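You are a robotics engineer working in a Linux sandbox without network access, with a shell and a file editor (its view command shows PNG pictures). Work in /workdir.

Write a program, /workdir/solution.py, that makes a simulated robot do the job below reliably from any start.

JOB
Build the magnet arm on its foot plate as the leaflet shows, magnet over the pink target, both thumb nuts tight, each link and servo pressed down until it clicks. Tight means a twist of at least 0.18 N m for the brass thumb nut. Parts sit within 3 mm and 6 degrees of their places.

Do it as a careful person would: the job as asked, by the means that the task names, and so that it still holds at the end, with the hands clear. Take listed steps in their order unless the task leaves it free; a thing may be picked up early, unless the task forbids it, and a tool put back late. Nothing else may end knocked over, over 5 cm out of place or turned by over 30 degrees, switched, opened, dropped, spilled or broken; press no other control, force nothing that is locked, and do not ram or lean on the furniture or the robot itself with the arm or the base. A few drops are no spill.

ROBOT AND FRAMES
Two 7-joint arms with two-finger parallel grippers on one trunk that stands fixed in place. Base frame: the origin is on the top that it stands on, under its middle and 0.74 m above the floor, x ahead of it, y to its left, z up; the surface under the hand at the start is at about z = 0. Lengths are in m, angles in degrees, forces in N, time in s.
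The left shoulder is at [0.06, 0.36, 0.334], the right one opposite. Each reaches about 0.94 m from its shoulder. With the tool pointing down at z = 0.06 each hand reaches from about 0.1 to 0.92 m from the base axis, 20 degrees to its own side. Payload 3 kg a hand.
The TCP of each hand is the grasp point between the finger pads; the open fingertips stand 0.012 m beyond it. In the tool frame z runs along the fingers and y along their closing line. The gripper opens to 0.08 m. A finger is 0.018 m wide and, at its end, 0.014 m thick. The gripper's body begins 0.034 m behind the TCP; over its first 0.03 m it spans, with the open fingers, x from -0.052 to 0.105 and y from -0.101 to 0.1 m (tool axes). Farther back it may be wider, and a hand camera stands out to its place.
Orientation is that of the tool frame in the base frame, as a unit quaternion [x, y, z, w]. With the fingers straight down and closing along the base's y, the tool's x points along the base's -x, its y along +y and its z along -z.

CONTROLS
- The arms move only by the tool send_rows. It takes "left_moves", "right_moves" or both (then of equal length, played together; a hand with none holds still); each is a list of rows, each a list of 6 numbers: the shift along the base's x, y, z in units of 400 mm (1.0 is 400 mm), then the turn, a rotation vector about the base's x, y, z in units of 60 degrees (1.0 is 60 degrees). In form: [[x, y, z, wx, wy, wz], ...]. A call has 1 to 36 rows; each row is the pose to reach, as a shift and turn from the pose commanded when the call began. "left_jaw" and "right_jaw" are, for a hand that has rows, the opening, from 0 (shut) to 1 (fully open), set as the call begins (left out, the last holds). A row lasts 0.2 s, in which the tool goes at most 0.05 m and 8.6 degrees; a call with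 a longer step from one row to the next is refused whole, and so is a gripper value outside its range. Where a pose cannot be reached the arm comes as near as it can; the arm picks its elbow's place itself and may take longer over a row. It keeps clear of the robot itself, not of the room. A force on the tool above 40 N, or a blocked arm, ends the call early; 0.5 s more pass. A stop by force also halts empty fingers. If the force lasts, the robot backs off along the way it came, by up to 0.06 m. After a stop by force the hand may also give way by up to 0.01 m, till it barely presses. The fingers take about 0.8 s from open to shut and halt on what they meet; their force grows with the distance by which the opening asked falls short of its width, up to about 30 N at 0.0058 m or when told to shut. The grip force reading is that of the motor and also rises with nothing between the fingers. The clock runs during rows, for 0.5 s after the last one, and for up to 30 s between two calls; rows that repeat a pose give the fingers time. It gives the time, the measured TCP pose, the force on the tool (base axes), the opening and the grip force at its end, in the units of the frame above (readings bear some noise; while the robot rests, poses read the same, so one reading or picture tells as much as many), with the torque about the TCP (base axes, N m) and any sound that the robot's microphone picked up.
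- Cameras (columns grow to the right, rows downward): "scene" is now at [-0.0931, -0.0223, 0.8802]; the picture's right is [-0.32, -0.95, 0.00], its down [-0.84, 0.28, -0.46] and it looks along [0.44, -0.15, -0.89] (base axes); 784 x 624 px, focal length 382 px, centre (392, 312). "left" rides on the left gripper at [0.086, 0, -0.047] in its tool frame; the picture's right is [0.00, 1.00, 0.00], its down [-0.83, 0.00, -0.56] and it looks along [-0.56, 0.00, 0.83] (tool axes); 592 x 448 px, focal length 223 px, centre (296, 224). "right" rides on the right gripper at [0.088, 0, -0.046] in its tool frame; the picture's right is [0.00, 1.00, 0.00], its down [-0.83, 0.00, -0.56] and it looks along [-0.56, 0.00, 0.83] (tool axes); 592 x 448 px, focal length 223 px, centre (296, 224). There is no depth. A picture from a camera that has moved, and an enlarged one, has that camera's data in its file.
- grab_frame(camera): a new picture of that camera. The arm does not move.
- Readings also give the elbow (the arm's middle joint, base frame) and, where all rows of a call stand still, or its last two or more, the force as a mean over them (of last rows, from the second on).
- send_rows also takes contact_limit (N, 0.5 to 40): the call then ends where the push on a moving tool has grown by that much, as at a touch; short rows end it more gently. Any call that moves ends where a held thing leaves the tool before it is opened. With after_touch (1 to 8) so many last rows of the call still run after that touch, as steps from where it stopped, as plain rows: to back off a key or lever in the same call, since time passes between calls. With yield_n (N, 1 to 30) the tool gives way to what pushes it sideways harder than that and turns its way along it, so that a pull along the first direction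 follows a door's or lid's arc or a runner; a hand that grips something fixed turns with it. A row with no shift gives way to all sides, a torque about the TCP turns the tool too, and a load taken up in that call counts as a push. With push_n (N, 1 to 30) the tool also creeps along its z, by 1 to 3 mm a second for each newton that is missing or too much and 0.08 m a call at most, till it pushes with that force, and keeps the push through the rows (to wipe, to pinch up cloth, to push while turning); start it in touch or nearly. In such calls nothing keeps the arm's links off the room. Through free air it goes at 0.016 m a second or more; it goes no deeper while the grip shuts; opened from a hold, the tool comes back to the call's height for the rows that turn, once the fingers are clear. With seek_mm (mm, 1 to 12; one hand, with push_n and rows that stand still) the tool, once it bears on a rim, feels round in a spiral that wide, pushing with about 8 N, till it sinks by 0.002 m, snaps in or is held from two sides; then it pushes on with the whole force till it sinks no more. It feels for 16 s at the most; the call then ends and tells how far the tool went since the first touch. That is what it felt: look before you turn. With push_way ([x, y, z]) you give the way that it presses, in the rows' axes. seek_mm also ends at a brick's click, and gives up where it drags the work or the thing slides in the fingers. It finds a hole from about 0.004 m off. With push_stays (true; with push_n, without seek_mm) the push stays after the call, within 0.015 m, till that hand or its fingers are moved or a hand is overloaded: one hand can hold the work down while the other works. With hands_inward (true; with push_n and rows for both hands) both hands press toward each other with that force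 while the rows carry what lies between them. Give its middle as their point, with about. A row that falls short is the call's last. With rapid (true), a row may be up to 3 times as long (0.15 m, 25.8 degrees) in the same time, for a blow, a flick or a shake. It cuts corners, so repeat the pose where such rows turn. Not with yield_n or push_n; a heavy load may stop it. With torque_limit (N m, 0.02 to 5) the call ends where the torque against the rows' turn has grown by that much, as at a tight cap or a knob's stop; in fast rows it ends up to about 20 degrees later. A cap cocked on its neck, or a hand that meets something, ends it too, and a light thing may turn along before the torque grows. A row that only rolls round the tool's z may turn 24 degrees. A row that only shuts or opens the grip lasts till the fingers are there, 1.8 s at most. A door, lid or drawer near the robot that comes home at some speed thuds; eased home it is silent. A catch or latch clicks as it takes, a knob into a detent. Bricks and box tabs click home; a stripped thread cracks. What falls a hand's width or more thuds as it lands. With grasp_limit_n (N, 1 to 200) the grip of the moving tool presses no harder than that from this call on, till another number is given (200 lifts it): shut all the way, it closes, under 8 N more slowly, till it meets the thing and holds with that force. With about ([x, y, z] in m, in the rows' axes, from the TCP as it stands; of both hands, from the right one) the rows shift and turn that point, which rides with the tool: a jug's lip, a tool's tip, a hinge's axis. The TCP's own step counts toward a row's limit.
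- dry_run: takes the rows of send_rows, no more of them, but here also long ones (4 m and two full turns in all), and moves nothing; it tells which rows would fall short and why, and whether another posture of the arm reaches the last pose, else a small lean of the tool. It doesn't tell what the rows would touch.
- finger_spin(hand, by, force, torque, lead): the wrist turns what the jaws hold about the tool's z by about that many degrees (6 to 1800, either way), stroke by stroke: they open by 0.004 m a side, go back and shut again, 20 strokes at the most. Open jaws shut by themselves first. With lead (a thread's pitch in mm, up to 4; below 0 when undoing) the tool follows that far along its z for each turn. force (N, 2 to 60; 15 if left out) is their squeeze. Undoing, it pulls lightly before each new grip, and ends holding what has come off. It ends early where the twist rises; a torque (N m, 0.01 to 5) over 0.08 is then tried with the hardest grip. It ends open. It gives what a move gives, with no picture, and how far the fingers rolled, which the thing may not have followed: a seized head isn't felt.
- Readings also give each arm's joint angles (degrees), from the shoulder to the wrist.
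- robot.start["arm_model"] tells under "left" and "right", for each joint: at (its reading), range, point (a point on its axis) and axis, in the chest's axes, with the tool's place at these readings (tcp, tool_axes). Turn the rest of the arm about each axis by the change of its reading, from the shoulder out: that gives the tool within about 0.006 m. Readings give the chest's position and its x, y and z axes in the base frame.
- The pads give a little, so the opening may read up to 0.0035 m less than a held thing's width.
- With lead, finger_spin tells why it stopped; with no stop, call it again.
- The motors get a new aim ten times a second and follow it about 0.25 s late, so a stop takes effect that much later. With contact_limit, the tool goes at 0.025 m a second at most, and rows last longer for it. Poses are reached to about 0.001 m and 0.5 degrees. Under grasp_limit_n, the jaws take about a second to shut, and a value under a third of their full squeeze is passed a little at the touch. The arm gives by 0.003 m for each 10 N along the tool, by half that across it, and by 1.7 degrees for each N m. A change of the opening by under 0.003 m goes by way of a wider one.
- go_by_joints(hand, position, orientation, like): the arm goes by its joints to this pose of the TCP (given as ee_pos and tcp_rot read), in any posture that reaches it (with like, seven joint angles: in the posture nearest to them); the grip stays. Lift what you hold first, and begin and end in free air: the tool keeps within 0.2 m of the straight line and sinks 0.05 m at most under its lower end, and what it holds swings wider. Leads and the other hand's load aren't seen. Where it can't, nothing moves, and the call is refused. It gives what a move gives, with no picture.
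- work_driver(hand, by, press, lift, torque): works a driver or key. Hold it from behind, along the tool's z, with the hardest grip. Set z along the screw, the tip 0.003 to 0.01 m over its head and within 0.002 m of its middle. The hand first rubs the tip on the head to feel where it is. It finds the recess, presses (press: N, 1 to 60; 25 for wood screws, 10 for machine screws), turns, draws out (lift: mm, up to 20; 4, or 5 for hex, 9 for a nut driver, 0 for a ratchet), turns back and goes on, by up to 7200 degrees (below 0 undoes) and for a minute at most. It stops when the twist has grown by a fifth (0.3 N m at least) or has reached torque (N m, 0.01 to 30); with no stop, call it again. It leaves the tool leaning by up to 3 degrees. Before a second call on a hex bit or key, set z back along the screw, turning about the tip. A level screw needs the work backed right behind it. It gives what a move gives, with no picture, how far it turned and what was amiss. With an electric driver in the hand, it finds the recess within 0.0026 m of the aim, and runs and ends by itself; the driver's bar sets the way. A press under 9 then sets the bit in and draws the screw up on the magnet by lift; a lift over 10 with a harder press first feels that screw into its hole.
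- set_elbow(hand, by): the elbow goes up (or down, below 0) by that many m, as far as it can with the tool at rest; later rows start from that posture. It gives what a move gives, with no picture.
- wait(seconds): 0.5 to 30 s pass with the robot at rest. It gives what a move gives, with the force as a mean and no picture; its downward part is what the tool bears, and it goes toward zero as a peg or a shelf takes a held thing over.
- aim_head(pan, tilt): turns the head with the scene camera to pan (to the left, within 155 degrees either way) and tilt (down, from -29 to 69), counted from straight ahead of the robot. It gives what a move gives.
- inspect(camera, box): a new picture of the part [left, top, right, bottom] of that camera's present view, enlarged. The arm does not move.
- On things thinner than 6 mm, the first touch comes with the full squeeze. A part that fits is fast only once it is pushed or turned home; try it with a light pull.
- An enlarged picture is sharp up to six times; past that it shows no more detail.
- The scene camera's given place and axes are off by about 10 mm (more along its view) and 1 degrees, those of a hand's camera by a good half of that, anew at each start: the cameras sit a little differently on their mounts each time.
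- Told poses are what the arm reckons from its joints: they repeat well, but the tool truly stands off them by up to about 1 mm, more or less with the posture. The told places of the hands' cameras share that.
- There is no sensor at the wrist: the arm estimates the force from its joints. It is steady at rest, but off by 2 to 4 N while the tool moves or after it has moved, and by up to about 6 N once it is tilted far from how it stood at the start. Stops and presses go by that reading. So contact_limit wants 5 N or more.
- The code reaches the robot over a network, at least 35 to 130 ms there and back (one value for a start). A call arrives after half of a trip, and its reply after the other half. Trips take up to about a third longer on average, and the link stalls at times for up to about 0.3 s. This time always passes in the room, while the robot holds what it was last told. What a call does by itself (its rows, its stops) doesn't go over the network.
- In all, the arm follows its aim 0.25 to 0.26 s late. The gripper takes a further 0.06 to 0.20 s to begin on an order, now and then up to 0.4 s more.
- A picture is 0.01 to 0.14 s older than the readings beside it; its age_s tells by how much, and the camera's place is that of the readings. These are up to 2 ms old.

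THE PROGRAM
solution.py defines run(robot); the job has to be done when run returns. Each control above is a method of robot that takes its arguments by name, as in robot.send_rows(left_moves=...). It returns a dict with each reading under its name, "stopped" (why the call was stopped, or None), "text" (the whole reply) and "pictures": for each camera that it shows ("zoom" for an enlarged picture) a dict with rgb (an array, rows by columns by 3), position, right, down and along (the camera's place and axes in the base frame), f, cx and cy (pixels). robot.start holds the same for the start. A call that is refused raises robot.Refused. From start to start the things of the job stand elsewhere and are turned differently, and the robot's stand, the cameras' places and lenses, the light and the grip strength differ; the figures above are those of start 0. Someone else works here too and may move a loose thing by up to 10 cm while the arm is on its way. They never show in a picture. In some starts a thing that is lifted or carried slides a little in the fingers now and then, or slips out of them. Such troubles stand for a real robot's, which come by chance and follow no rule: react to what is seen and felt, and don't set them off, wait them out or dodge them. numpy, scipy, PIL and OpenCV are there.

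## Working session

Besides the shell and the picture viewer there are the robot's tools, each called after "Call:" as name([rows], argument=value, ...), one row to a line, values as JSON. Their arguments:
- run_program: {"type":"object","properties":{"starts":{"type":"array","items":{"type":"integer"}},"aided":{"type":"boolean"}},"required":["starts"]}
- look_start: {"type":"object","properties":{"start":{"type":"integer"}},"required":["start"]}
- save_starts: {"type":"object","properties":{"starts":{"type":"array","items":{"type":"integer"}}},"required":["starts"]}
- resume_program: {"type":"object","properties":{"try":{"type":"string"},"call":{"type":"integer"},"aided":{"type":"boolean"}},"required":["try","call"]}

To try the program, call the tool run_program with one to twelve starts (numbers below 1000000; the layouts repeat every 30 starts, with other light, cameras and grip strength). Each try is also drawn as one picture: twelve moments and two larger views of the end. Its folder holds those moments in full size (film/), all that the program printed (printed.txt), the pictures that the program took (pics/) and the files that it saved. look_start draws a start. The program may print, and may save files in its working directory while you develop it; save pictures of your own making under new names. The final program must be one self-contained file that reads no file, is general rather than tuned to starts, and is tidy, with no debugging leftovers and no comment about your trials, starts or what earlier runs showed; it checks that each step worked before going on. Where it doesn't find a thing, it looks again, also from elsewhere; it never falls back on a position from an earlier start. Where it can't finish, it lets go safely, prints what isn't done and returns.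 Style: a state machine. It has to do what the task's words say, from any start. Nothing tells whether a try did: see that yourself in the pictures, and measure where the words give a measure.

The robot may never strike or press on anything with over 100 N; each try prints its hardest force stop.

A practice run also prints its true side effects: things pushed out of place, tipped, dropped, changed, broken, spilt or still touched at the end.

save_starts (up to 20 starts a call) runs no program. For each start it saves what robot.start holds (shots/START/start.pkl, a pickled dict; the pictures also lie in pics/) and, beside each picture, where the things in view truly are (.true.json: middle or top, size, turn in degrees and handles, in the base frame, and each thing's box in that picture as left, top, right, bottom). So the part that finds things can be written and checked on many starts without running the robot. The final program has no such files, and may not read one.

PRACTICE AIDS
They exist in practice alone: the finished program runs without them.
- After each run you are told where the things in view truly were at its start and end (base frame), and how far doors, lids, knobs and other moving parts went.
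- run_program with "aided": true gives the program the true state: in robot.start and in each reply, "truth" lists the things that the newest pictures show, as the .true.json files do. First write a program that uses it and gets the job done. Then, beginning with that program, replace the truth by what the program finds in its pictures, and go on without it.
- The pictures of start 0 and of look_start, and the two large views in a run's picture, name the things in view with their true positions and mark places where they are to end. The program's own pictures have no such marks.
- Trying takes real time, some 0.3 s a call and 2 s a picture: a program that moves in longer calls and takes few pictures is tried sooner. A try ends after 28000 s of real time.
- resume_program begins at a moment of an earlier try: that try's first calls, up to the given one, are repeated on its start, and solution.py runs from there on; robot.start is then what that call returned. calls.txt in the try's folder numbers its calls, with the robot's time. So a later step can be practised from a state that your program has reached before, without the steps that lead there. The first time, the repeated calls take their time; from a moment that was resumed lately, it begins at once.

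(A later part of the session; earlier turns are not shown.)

```bash
cd /workdir; wc -l src/*; ls dev; ls runs | tail -20
```

```text
     7 src/0_doc.txt
   113 src/a_geometry.py
   103 src/b_kinematics.py
   181 src/c_shapes.py
   335 src/d_parts.py
   174 src/e_fitting.py
    69 src/f_body.py
   200 src/g_rig.py
   288 src/h_space.py
   166 src/i_finding.py
   256 src/j_scene.py
   261 src/k_planner.py
   601 src/l_job.py
  2754 total
_a.py
a.py
ba.py
bound.pkl
build.py
calls.py
cams.pkl
core.py
data.py
dbg.py
dims.pkl
e1.py
e2.py
e3.py
e4.py
e4a.py
e5.py
ed.py
f1.py
f2.py
f3.py
f4.py
f5.py
final.py
g1.py
kin.py
lay.py
lg.sh
m1.py
m2.py
m3.py
mc.py
meas.pkl
mk.sh
mk2.sh
models.py
mont.py
n1.py
n2.py
n3.py
ov.py
p1.py
p2.py
p3.py
p4.py
p5.py
p6.py
q1.py
q2.py
q3.py
q4.py
q5.py
r1.py
r2.py
r3.py
rep.py
show.py
t1.py
t2.py
t3.py
t4.py
t5.py
t6.py
t7.py
t8.py
t9.py
ty.pkl
vis.py
x1.py
x2.py
x3.py
x4.py
xlib.py
xlib2.py
026_start62
026_start63
026_start64
026_start67
026_start68
026_start72
027_start62
028_start62
029_start41
030_start68
031_start100
031_start103
031_start106
031_start109
031_start90
031_start91
031_start93
031_start94
031_start97
031_start98
```

```bash
cd /workdir; cat src/l_job*
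```

```text
# ---------------------------------------------------------------- the job

PITCH = 0.8 * MM
TIGHT = 0.2


class State(Enum):
    SURVEY = auto()
    CALIBRATE = auto()
    SEARCH = auto()
    CHOOSE = auto()
    APPROACH = auto()
    GRASP = auto()
    TUG = auto()
    ALIGN = auto()
    SET_DOWN = auto()
    INSERT = auto()
    PRESS = auto()
    TIGHTEN = auto()
    RELEASE = auto()
    RECOVER = auto()
    INSPECT = auto()
    GIVE_UP = auto()
    DONE = auto()


class Job:
    """The state machine. Each state is the method of that name and returns the next state."""

    PATIENCE = 20

    def __init__(self, robot):
        self.rig, self.scene = Rig(robot), Scene()
        self.finder, self.planner = Finder(self.rig, self.scene), Planner(self.rig, self.scene)
        self.uncalibrated, self.head_sighting, self.mapped = list(self.rig.arms), None, False
        self.plan, self.focus, self.plate_headings = None, np.zeros(3), {}
        self.effort, self.trouble, self.troubled_state = Counter(), None, None
        self.clicks_before, self.tries = 0, 0

    @property
    def due(self):
        """The number of the step that is to be done next."""
        return len(self.scene.built)

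    def run(self, state=State.SURVEY):
        while state is not State.DONE:
            if state in (State.RECOVER, State.CHOOSE) and self.effort[self.due] > self.PATIENCE:
                state = State.GIVE_UP
            DEV[0].state(self, state)  #D
            try:
                state = getattr(self, state.name.lower())()
            except Exception as trouble:
                DEV[0].log("TROUBLE", trouble)  #D
                DEV[0].error(trouble)  #D
                self.trouble, self.troubled_state = trouble, state
                self.effort[self.due] += 1
                state = State.DONE if state is State.GIVE_UP else State.RECOVER

    def free_space(self, arm, without=()):
        """Parks the other arm and gives the space that this one may move in."""
        self.scene.space(self.rig.other(arm)).park()
        return self.scene.space(arm, without)

    def park_both(self):
        for arm in self.rig.arms:
            self.scene.space(arm).park()

    # ---- getting to know the table

    def survey(self):
        """Takes the arms out of the head's view and finds the leaflets, the wall and the foot plate."""
        head = self.rig.head
        for arm in self.rig.arms:
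            if not arm.parked:
                arm.glide(raised(arm.pose, 0.08))
        self.park_both()
        head.aim((0, -15, 15)[self.effort[0] % 3], 62)
        self.finder.landmarks(head.lens)
        for strip in self.finder.strips(-0.1):
            found = self.finder.identify(head, self.finder.ground(head, strip), PLATE, PLATE)
            if found:
                view, fit = found
                self.head_sighting = Sighting(view.told, inverse(view.pose) @ fit.pose, fit.weight)
                place = view.eye + (fit.pose[:3, 3] - view.eye) * view.eye[2] / (view.eye[2] - fit.pose[2, 3])
                self.scene.built = [Thing(PLATE, level(frame(place, fit.pose[:3, :3])))]
                return State.CALIBRATE
        raise Trouble("the foot plate is not to be seen")

    def calibrate(self):
        """Finds how a hand's camera sits on its mount, from pictures of the plate while the wrist turns."""
        arm, plate = self.uncalibrated[0], self.scene.built[0]
        space, sightings, guess = self.free_space(arm), [], plate.pose
        along = 0.05 + SIDES[arm.name] * (0.02 + 0.02 * (self.effort[1] % 3))
        for farther, wrist in ((0.09, -45), (0, -45), (0, 75), (0, -165)):
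            spot = carry(guess, (along + SIDES[arm.name] * farther, 0, 0.16))
            joints = space.nearest_posture(tool_down(spot, 180), PARKED)
            if joints is None:
                continue
            joints[6] = wrist
            space.travel(arm.kinematics.pose(joints), joints)
            view = arm.look(plate.corners, 0.02)
            for shifts in [(0, 0)], product((-0.015, 0, 0.015), (-0.012, 0.012)):
                fit = best_fit(view, PLATE, [plate.pose @ frame((x, y, 0)) for x, y in shifts], 0.012,
                               lambda pose: stiffness(pose, (15, 15, 15), (2, 2, 3)), arm.blinkers())
                if fit.score > 0.62:
                    break
            DEV[0].found(arm, view, PLATE, fit)  #D
            if fit.score > 0.55:
                sightings.append(Sighting(view.told, inverse(view.pose) @ fit.pose, fit.weight))
                first = len(self.uncalibrated) == len(self.rig.arms)
                arm.correction, plate.pose = reconcile(sightings, guess, 0.015 if first else 0.004)
        if len(sightings) < 3:
            raise Trouble(f"the {arm.name} camera does not show the foot plate well")
        self.uncalibrated.remove(arm)
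        self.plate_headings[arm] = heading(plate.pose)
        if self.uncalibrated:
            return State.CALIBRATE
        head = self.rig.head
        head.correction = reconcile([self.head_sighting], plate.pose, 0.0005)[0]
        self.park_both()
        self.finder.landmarks(head.look())
        self.focus = plate.middle
        return State.SEARCH

    def look_out(self, spot, facing, height=0.38):
        """Brings a hand's camera over the table to look at a spot, and returns that arm or None."""
        options = []
        for space in self.planner.spaces(()):
            for yaw in facing + np.arange(-150, 181, 30):
                pose = tool_down(spot + height * UP, yaw) @ frame((0.37 * height, 0, 0))
                joints, cost = space.postures(pose)
                if len(joints) and space.hand_room(pose, 0.08) > 0.03:
                    options.append((cost.min() + abs(yaw - facing) / 12, space, pose, joints[cost.argmin()]))
        if not options:
            return None
        _, space, pose, joints = min(options, key=lambda option: option[0])
        self.free_space(space.arm).travel(pose, joints)
        space.arm.jaws(0.08)
        return space.arm

    def views(self):
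        """Cameras with their pictures of the table: of a hand that is out, of the head, then from more and more places.
        A thing for which there was no plan is first looked at from near by."""
        if self.troubled_state is State.CHOOSE:
            self.look_out(self.focus * (1, 1, 0), 90 * self.effort[self.due], 0.26)
        for arm in self.rig.arms:
            if not arm.parked:
                yield arm, arm.look()
        self.park_both()
        for strip in self.finder.strips(self.focus[1]):
            yield self.rig.head, strip
        spots = [np.array([x, y, 0]) for x in (0.14, 0.36) for y in np.arange(self.scene.walls.side + 0.14, 0.5, 0.22)]
        spots.sort(key=lambda spot: math.dist(spot, self.focus))
        rounds = [(self.focus * (0, 1, 0) + (0.3, 0.13 * side, 0), 25 * side) for side in SIDES.values()]
        for spot, facing in rounds + [(spot, facing) for facing in (0, 180) for spot in spots]:
            arm = self.look_out(spot, facing)
            if arm:
                yield arm, arm.look()

    def search(self):
        """Looks for the missing parts: everywhere for the one that is due, a little for the others.
        The first time it also maps what else stands on the table."""
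        scene, hand_views, kind = self.scene, 0, STEPS[self.due].kind

        def found():
            return any(thing.kind is kind for thing in scene.loose)

        for camera, view in self.views() if scene.missing() else ():
            with suppress(Trouble):
                self.finder.scan(camera, view)
            hand_views += camera is not self.rig.head
            enough = 2 if not scene.missing() else 4 if self.mapped else 12
            if found() and (hand_views >= enough or (self.mapped and not scene.missing())):
                break
        if not self.mapped:
            self.finder.map_clutter()
            self.mapped = True
        if not found():
            scene.fallen.update(scene.missing())
            scene.loose = [thing for thing in scene.loose if thing.kind in (BLOCK, CORE)]
            self.effort[self.due] += 4
            raise Trouble(f"the {kind.name} is not to be found")
        return State.CHOOSE

    # ---- moving one part

    def choose(self):
        self.plan = None
        if self.due == len(STEPS):
            return State.INSPECT
        due = [thing for thing in self.scene.loose if thing.kind is STEPS[self.due].kind]
        if not due:
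            return State.SEARCH
        self.effort[self.due] += 1
        self.plan, self.tries = self.planner.next_plan(due), 0
        self.focus = (self.plan.thing if self.plan else due[0]).middle
        if not self.plan:
            self.scene.forget(due[0])
            raise Trouble(f"no hand can bring the {due[0].kind.name} to its seat")
        DEV[0].plan(self.plan)  #D
        return State.APPROACH

    def pick_access(self, space):
        thing, grip = self.plan.thing, self.plan.grip
        access = space.approach(thing, grip)
        if not access:
            raise Trouble(f"there is no room to grasp the {thing.kind.name}")
        return thing.pose @ grip.pose, access

    def locate(self, view, reach, doubt=False):
        """Measures the planned thing's pose anew."""
        thing = self.plan.thing
        fit = self.finder.refit(self.plan.arm, view, thing, reach, doubt)
        DEV[0].found(self.plan.arm, view, thing.kind, fit)  #D
        if fit.score < 0.4:
            self.scene.forget(thing)
            raise Mishap(f"the {thing.kind.name} is not where it was")
        thing.pose = fit.pose
        thing.laid()

    def approach(self):
        """Brings the open hand over the thing, making sure that it and its neighbours are still there."""
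        arm, thing, grip = self.plan.arm, self.plan.thing, self.plan.grip
        self.free_space(arm)
        pose, access = self.pick_access(self.scene.space(arm, [thing]))
        arm.jaws(grip.opening)
        self.scene.space(arm).travel(access.far, access.joints)
        known = len(self.scene.loose)
        self.finder.drop_the_moved(arm, arm.look())
        if len(self.scene.loose) < known:
            raise Mishap("something on the table has been moved")
        self.locate(arm.look(thing.corners, 0.015), 0.006, doubt=True)
        if gap(pose, thing.pose @ grip.pose)[1] > 20:
            return State.CHOOSE
        pose, access = self.pick_access(self.scene.space(arm, [thing]))
        if not (self.scene.space(arm, [thing]).can_glide(pose) and arm.can_reach(pose)):
            raise Trouble(f"the {arm.name} hand cannot get to the {thing.kind.name} this way")
        self.plan.retreat = unit(access.far[:3, 3] - pose[:3, 3])
        arm.glide(frame(0.04 * self.plan.retreat) @ pose, 0.1)
        self.locate(arm.look(thing.corners, 0.008), 0.003)
        return State.GRASP

    def grasp(self):
        arm, thing, grip = self.plan.arm, self.plan.thing, self.plan.grip
        pose = thing.pose @ grip.pose
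        arm.glide(frame(0.032 * self.plan.retreat) @ pose, 0.1)
        arm.shift(arm.way_to(pose), 0.025, contact_limit=9)
        DEV[0].pose("down", arm, pose)  #D
        self.scene.forget(thing)
        if gap(arm.pose, pose)[0] > 3 * MM:
            raise Trouble(f"the fingers met something over the {thing.kind.name}")
        if grip.loose:
            return State.TUG
        arm.jaws(0)
        DEV[0].pose("shut", arm, pose, grip.width)  #D
        if not -2.5 * MM < arm.width - grip.width < 1.5 * MM:
            raise Trouble(f"the fingers did not close well on the {thing.kind.name}")
        arm.load = Load(thing.kind, inverse(grip.pose), grip.width)
        if self.plan.step and self.scene.has_entered(thing):
            self.plan.goal = min(thing.kind.alike(self.plan.goal), key=lambda seat: gap(seat, thing.pose)[1])
            self.clicks_before = self.rig.clicks
            return self.fastening
        self.plan.retreat = None
        arm.shift(lift_of(thing.kind) * UP, 0.06)
        return State.ALIGN

    def tug(self):
        """Draws a loosely held thing along the table, lets it go and looks for it again."""
        plan, arm = self.plan, self.plan.arm
        lifted, end = raised(arm.pose, TUG_LIFT), plan.goal @ plan.grip.pose
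        drawn = frame((end - lifted)[:3, 3] * (1, 1, 0)) @ lifted
        try:
            arm.stay(7, jaw=0, grasp_limit_n=8)
            DEV[0].pose("shut", arm, arm.pose, plan.grip.width)  #D
            for pose in lifted, drawn, raised(end, TUG_LIFT):
                if arm.shift(arm.way_to(pose), 0.025, contact_limit=9):
                    break
            DEV[0].pose("tugged", arm, plan.goal @ plan.grip.pose)  #D
        finally:
            arm.stay(4, jaw=max(arm.width + 0.01, plan.grip.opening), grasp_limit_n=200)
        self.leave(plan)
        return State.SEARCH

    def sight_line(self, space, pose):
        """The tool pose over the goal, and its posture, from which the camera sees most of the seat."""
        arm, step, options = self.plan.arm, self.plan.step, []
        for x, y in ((0, 0), (-25, 0), (0, 35), (0, -35), (-25, 35), (-25, -35))[:6 if step else 1]:
            look = raised(pose, self.plan.hover)
            look[:2, 3] += (pose[:2, :2] @ (x, y)) * MM
            access = space.access(raised(pose, self.plan.short), look, arm.width)
            if access and space.hand_room(look, arm.width, arm.load) > 5 * MM:
                seen = 1.0
                if step:
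                    parent, eye = self.scene.built[step.on], (look @ arm.mount)[:3, 3]
                    points = carry(parent.pose, parent.shape.seen_from(carry(inverse(parent.pose), eye), 3)[1])
                    points = points[np.linalg.norm(points - self.mouth, axis=1) < 0.05]
                    blockers = arm.blinkers(look) + [Thing(arm.load.kind, look @ arm.load.pose)]
                    seen = 1 - hidden_by(blockers, points, eye).mean()
                options.append((access.cost / 50 + math.hypot(x, y) / 500 - seen, look, access.joints))
        if not options:
            raise Trouble(f"the {arm.name} hand cannot reach the goal with this grip")
        DEV[0].log("sight", [round(o[0], 2) for o in options])  #D
        return min(options, key=lambda option: option[0])[1:]

    @property
    def mouth(self):
        """Where the held part's foot stands when it first meets its seat."""
        return self.plan.goal[:3, 3] + self.plan.step.depth * MM * UP

    def measure_load(self, view):
        """Measures how the part lies in the fingers, also if it has slid or swung between the pads."""
        arm, kind = self.plan.arm, self.plan.arm.load.kind

        def fit_with(slides, swings, reach, slide, swing):
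            spread = np.array([0.4, swing, 0.5])
            if kind.round:
                spread = np.maximum(spread, 6 * np.abs(arm.load.pose[:3, 2]))
            spins = (0, 30) if kind is CORE and len(slides) > 1 else (0,)
            guesses = [raised(arm.pose @ PAD @ turn("y", angle) @ inverse(PAD) @ arm.load.pose, -down * MM) @ turn("z", spin)
                       for down, angle, spin in product(slides, swings, spins)]
            return best_fit(view, kind, guesses, reach, lambda pose: stiffness(
                pose, (slide, 1, slide), spread, arm.pose[:3, :3], kind.folds == 360), arm.blinkers())

        fit = fit_with([0], [0], 0.003, 1.5, 0.4)
        for enough, *search in (0.8, [0], [0], 0.004, 4, 4), (0.6, [0, 6, 12, 18], [0, -12, 12, -25, 25], 0.005, 5, 7):
            if fit.score < enough:
                slid = fit_with(*search)
                fit = slid if slid.score > fit.score + 0.05 else fit
        DEV[0].found(arm, view, kind, fit, moved=untwist(inverse(arm.pose) @ fit.pose @ inverse(arm.load.pose)) * 1000)  #D
        if fit.score < 0.35:
            raise Trouble(f"the {kind.name} is not to be made out in the hand")
        arm.load.pose = inverse(arm.pose) @ fit.pose

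    def measure_built(self, arm, view, thing, reach=0.003):
        """The fit of a part that should stand in its seat."""
        spin = {NUT: 8, CORE: 8}.get(thing.kind, 1.2)
        prior = partial(stiffness, shift=(2, 2, 1.5), tilt=(0.3, 0.3, spin), spinless=thing.kind is COIL)
        fit = best_fit(view, thing.kind, [thing.pose], reach, prior, self.finder.blockers(arm, thing))
        DEV[0].found(arm, view, thing.kind, fit, moved=untwist(inverse(thing.pose) @ fit.pose) * 1000)  #D
        return fit

    def measure_seat(self, view):
        """Measures the part that the held one goes onto, and moves the goal with it. On the upright of the arm
        the joints' play is used to keep the arm pointing along the plate."""
        arm, step = self.plan.arm, self.plan.step
        parent = self.scene.built[step.on]
        fit = self.measure_built(arm, view, parent)
        if fit.score < 0.35:
            raise Trouble(f"the {parent.kind.name} is not to be made out")
        pose = level(fit.pose)
        if step.finish is Finish.CLICK and parent.kind is not YELLOW_LINK:
            pose = pose @ turn("z", np.clip((self.plate_headings[arm] - heading(pose) + 90) % 180 - 90, -0.5, 0.5))
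        self.plan.goal = min(step.kind.alike(pose @ step.seat), key=lambda seat: gap(seat, self.plan.goal)[1])

    def tool_at_goal(self):
        return self.plan.goal @ inverse(self.plan.arm.load.pose)

    def align(self):
        """Carries the part over its goal and measures both in one picture."""
        arm, step = self.plan.arm, self.plan.step
        space = self.scene.space(arm)
        self.tries += 1
        space.travel(*self.sight_line(space, self.tool_at_goal()))
        points = arm.held.corners
        if step:
            near = self.scene.built[step.on].corners
            points = np.r_[points, near[np.linalg.norm(near - self.mouth, axis=1) < 0.075]]
        view = arm.look(points, 0.01)
        self.measure_load(view)
        if not step:
            return State.SET_DOWN
        self.measure_seat(view)
        return State.INSERT

    def let_go(self, thing):
        """Opens the hand and draws it off a thing: straight up if that is clear, else back along the fingers."""
        arm, opening = self.plan.arm, self.plan.grip.opening
        arm.load = None
        arm.jaws(opening)
        arm.glide(raised(arm.pose, 0.05) if thing.is_open_above(arm.pose, opening) else backed(arm.pose, 0.04), 0.08)

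    def lower(self, height):
        """Lowers the held part until it is some way over its goal, ready to stop at a touch."""
        arm = self.plan.arm
        arm.glide(raised(self.tool_at_goal(), max(height, min(self.height(), height + 0.025))), 0.08)
        if arm.shift(arm.way_to(raised(self.tool_at_goal(), height)), 0.025, contact_limit=8):
            raise Trouble(f"the {arm.load.kind.name} met something on its way down")

    def set_down(self):
        plan, arm = self.plan, self.plan.arm
        self.lower(0.008)
        arm.shift(arm.way_to(raised(self.tool_at_goal(), -2 * MM)), 0.015, contact_limit=6)
        DEV[0].pose("set", arm, self.tool_at_goal())  #D
        if self.height() > 4 * MM:
            raise Trouble(f"the {arm.load.kind.name} met something over the table")
        plan.thing = Thing(arm.load.kind, plan.settled).laid()
        self.let_go(plan.thing)
        self.scene.loose.append(plan.thing)
        self.locate(arm.look(plan.thing.corners, 0.012), 0.005)
        return State.CHOOSE

    def height(self):
        """How far the held part still stands over its goal."""
        return self.plan.arm.held.pose[2, 3] - self.plan.goal[2, 3]

    @property
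    def fastening(self):
        return State.TIGHTEN if self.plan.step.finish is Finish.TIGHTEN else State.PRESS

    def insert(self):
        """Lowers the part into the mouth of its seat, feeling for the way in where it bears on the rim."""
        arm, step = self.plan.arm, self.plan.step
        depth = step.depth * MM
        arm.glide(raised(self.tool_at_goal(), self.plan.hover), 0.1)
        self.lower(depth + 0.008)
        self.measure_load(arm.look(arm.held.corners, 0.008))
        over = raised(self.tool_at_goal(), depth + 0.003)
        arm.glide(over, 0.05)
        arm.trim(over, arm.load.pose[:3, 3])
        DEV[0].seat("over", self)  #D
        self.clicks_before = self.rig.clicks
        stopped = arm.shift(-0.009 * UP, 0.008, contact_limit=6)
        DEV[0].seat("mouth", self)  #D
        if stopped and self.height() > depth - 2.5 * MM and not self.clicked():
            arm.stay(2, push_n=8, seek_mm=3, push_way=[0, 0, -1])
            DEV[0].seat("seek", self)  #D
            if self.height() > depth - 2.5 * MM and not self.clicked():
                raise Trouble(f"the {step.kind.name} does not find its way in")
        return self.fastening

    def clicked(self):
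        return self.rig.clicks > self.clicks_before

    def press(self):
        """Presses the part home. Where no click is heard, a light pull tells whether it is fast all the same."""
        arm, step = self.plan.arm, self.plan.step
        if self.plan.short:
            arm.shift((self.plan.short - self.height()) * UP, 0.02, contact_limit=6)
            DEV[0].seat("short", self)  #D
            if self.height() > (step.depth - 10) * MM:
                raise Trouble(f"the {step.kind.name} does not slide in")
            return State.RELEASE
        if self.height() > MM and not self.clicked():
            arm.shift(-(self.height() + 3 * MM) * UP, 0.02, contact_limit=6)
            DEV[0].seat("slide", self)  #D
        if step.finish is Finish.CLICK:
            for share in (0.4, 0.7, 1):
                if not self.clicked():
                    arm.stay(6, push_n=share * step.force, push_way=[0, 0, -1])
                    DEV[0].seat(f"push{share}", self)  #D
            if not self.clicked() and (self.height() > 2 * MM or not arm.shift(6 * MM * UP, 0.005, contact_limit=5)):
                raise Trouble(f"the {step.kind.name} does not click")
        elif self.height() > 1.5 * MM or step.kind is BASE_SERVO:
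            arm.stay(8, push_n=step.force, push_way=[0, 0, -1])
            DEV[0].seat("push", self)  #D
            if self.height() > 3.5 * MM:
                raise Trouble(f"the {step.kind.name} does not go all the way in")
        return State.RELEASE

    def regrip_nut(self, centre):
        """Takes the nut afresh, with the fingers straight down and the wrist wound back."""
        arm, grip = self.plan.arm, self.plan.grip
        arm.jaws(grip.width + 5 * MM)
        if lean(arm.pose) > 1:
            arm.glide(tool_down(centre, heading(arm.pose)), 0.05)
        arm.roll(-max(10, arm.wrist_room()[1]))
        arm.glide(tool_down(centre, heading(arm.pose)), 0.05)
        arm.jaws(0)
        if abs(arm.width - grip.width) > 2.5 * MM:
            raise Trouble("the fingers have lost the nut")

    def knurl(self):
        """The fit of the nut on its stud, with the true turn of its knurl."""
        arm, nut = self.plan.arm, Thing(NUT, raised(self.plan.goal, MM))
        return self.measure_built(arm, arm.look(nut.corners, 0.008), nut)

    def nut_holds(self):
        """Whether the nut takes the twist that is asked for, and then stands still while the fingers slide on it.
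        The twist alone is read too roughly. A nut that follows the fingers shifts its knurl by half a tooth."""
        arm, tooth = self.plan.arm, 360 / NUT.folds
        if "torque" not in arm.roll(30, 2.5, torque_limit=TIGHT):
            return False
        before = self.knurl()
        arm.roll(1.5 * tooth, 10)
        after = self.knurl()
        turned = (after.spin - before.spin + tooth / 2) % tooth - tooth / 2
        DEV[0].log("   knurl", turned, before.score, after.score)  #D
        return min(before.score, after.score) > 0.5 and abs(turned) < 0.22 * tooth

    def tighten(self):
        """Screws the nut down with strokes of the wrist, as tight as the fingers can turn it."""
        arm, grip = self.plan.arm, self.plan.grip
        centre, seated = (arm.held.pose @ grip.pose)[:3, 3], (self.plan.goal @ grip.pose)[2, 3]
        arm.load, resists = None, False
        if lean(arm.pose) > 2 or math.dist(arm.pose[:2, 3], centre[:2]) > 1.5 * MM:
            self.regrip_nut(centre)
        for _ in range(24):
            if resists and self.nut_holds():
                arm.roll(max(10, arm.wrist_room()[0]), 12, torque_limit=4 * TIGHT)
                DEV[0].pose("tight", arm, arm.pose)  #D
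                return State.RELEASE
            room = arm.wrist_room()[0]
            resists = "torque" in arm.roll(max(10, room), sink=0.7 * MM, torque_limit=TIGHT)
            centre[2] = max(seated, centre[2] - PITCH * (room - arm.wrist_room()[0]) / 360)
            DEV[0].pose("stroke", arm, tool_down(centre, heading(arm.pose)), room - arm.wrist_room()[0], arm.joints)  #D
            self.regrip_nut(centre)
        raise Trouble("the nut does not get tight")

    def release(self):
        """Lets go and looks whether the part sits in its seat."""
        arm, step = self.plan.arm, self.plan.step
        thing = Thing(step.kind, self.plan.goal)
        if step.kind is CORE:
            thing.pose = frame(thing.pose[:3, 3]) @ turn("z", heading(arm.held.pose))
        self.let_go(thing)
        fit = self.measure_built(arm, arm.look(thing.corners, 0.01), thing)
        if fit.score < 0.36 or gap(fit.pose, thing.pose)[0] > 3.5 * MM:
            raise Trouble(f"the {step.kind.name} does not sit in its seat")
        self.scene.built.append(Thing(step.kind, self.scene.seat(self.due)))
        return State.CHOOSE

    # ---- trouble, and the end

    def way_back(self):
        """A plan that sets the held part down: where it was taken from if that was on the table, else in a clearing."""
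        thing = self.plan.thing
        place = thing.pose
        if thing.kind is CORE or thing.corners[:, 2].min() > 0.015:
            clearing = next(iter(self.planner.clearings(thing)), thing.middle)
            place = thing.kind.grounded(frame(clearing - thing.middle) @ place)
        return replace(self.plan, goal=place, settled=place, step=None, short=0.0)

    def back_out(self):
        """Lifts the held part off its goal to try again, or after three tries to set it down and take it anew."""
        plan, arm = self.plan, self.plan.arm
        if math.dist(arm.held.pose[:2, 3], plan.goal[:2, 3]) < 0.02 and self.height() < plan.hover - 0.005:
            held_fast = arm.shift((plan.hover - self.height()) * UP, 0.025, contact_limit=2 + 4 * min(self.tries, 4))
            if held_fast and plan.step and self.height() < plan.step.depth * MM:
                self.tries += 1
                return self.fastening
        if self.tries >= 3 and plan.thing.kind is not CORE:
            self.planner.dislike(plan)
            self.plan, self.tries = self.way_back(), 0
        return State.ALIGN

    def leave(self, plan, touched=True):
        """Drops a plan: opens its hand and takes it up, away from whatever lies under it."""
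        arm, self.plan = plan.arm, None
        if touched:
            self.scene.fallen.add(plan.thing.kind)
            self.focus = arm.pose[:3, 3] * (1, 1, 0)
        if arm.parked:
            return
        arm.jaws(max(arm.width, plan.grip.opening))
        if plan.retreat is not None and lean(arm.pose) > 20:
            arm.shift(0.04 * plan.retreat, 0.025, contact_limit=10)
        arm.shift(0.03 * UP, 0.025, contact_limit=10)
        for pose in self.scene.space(arm).exits(arm.pose, arm.joints)[:3][-1][0][1:]:
            arm.glide(pose, 0.1)

    def recover(self):
        """Backs out of whatever went wrong and goes on from where things stand."""
        plan = self.plan
        if plan and plan.arm.load:
            return self.back_out()
        if plan:
            self.planner.dislike(plan, 0.25 if isinstance(self.trouble, Mishap) else 1)
            self.leave(plan, self.troubled_state is not State.APPROACH)
        if not self.scene.built:
            return State.SURVEY
        return State.CALIBRATE if self.uncalibrated else State.SEARCH if self.due < len(STEPS) else State.INSPECT

    def inspect(self):
        """Takes the hands away and looks whether the arm still stands as it was built."""
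        head, built = self.rig.head, self.scene.built
        self.park_both()
        view = head.look(np.concatenate([thing.corners for thing in built[1:]]), 0.01)
        astray = [thing.kind.name for thing in built if thing.kind in (YELLOW_LINK, BRACKET)
                  and self.measure_built(head, view, thing, 0.005).score < 0.33]
        print("Not in place at the end: " + ", ".join(astray) if astray else "The magnet arm is built.")
        return State.DONE

    def give_up(self):
        """Tells what is not done, sets down what is held and takes the hands away."""
        undone = [step.kind.name for step in STEPS[max(1, self.due):]] or ["taking the hands away"]
        print(f"Stopped because {self.trouble or 'no move helped'}. Not done: {', '.join(undone)}.")
        if self.plan and self.plan.arm.load:
            with suppress(Trouble):
                self.plan = self.way_back()
                self.align()
                self.set_down()
        if self.plan and self.plan.arm.load:
            with suppress(Trouble):
                self.plan.arm.shift(-self.plan.arm.held.corners[:, 2].min() * UP, 0.025, contact_limit=5)
                self.let_go(self.plan.arm.held)
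        self.park_both()
        return State.DONE


def run(robot):
    Job(robot).run()
```

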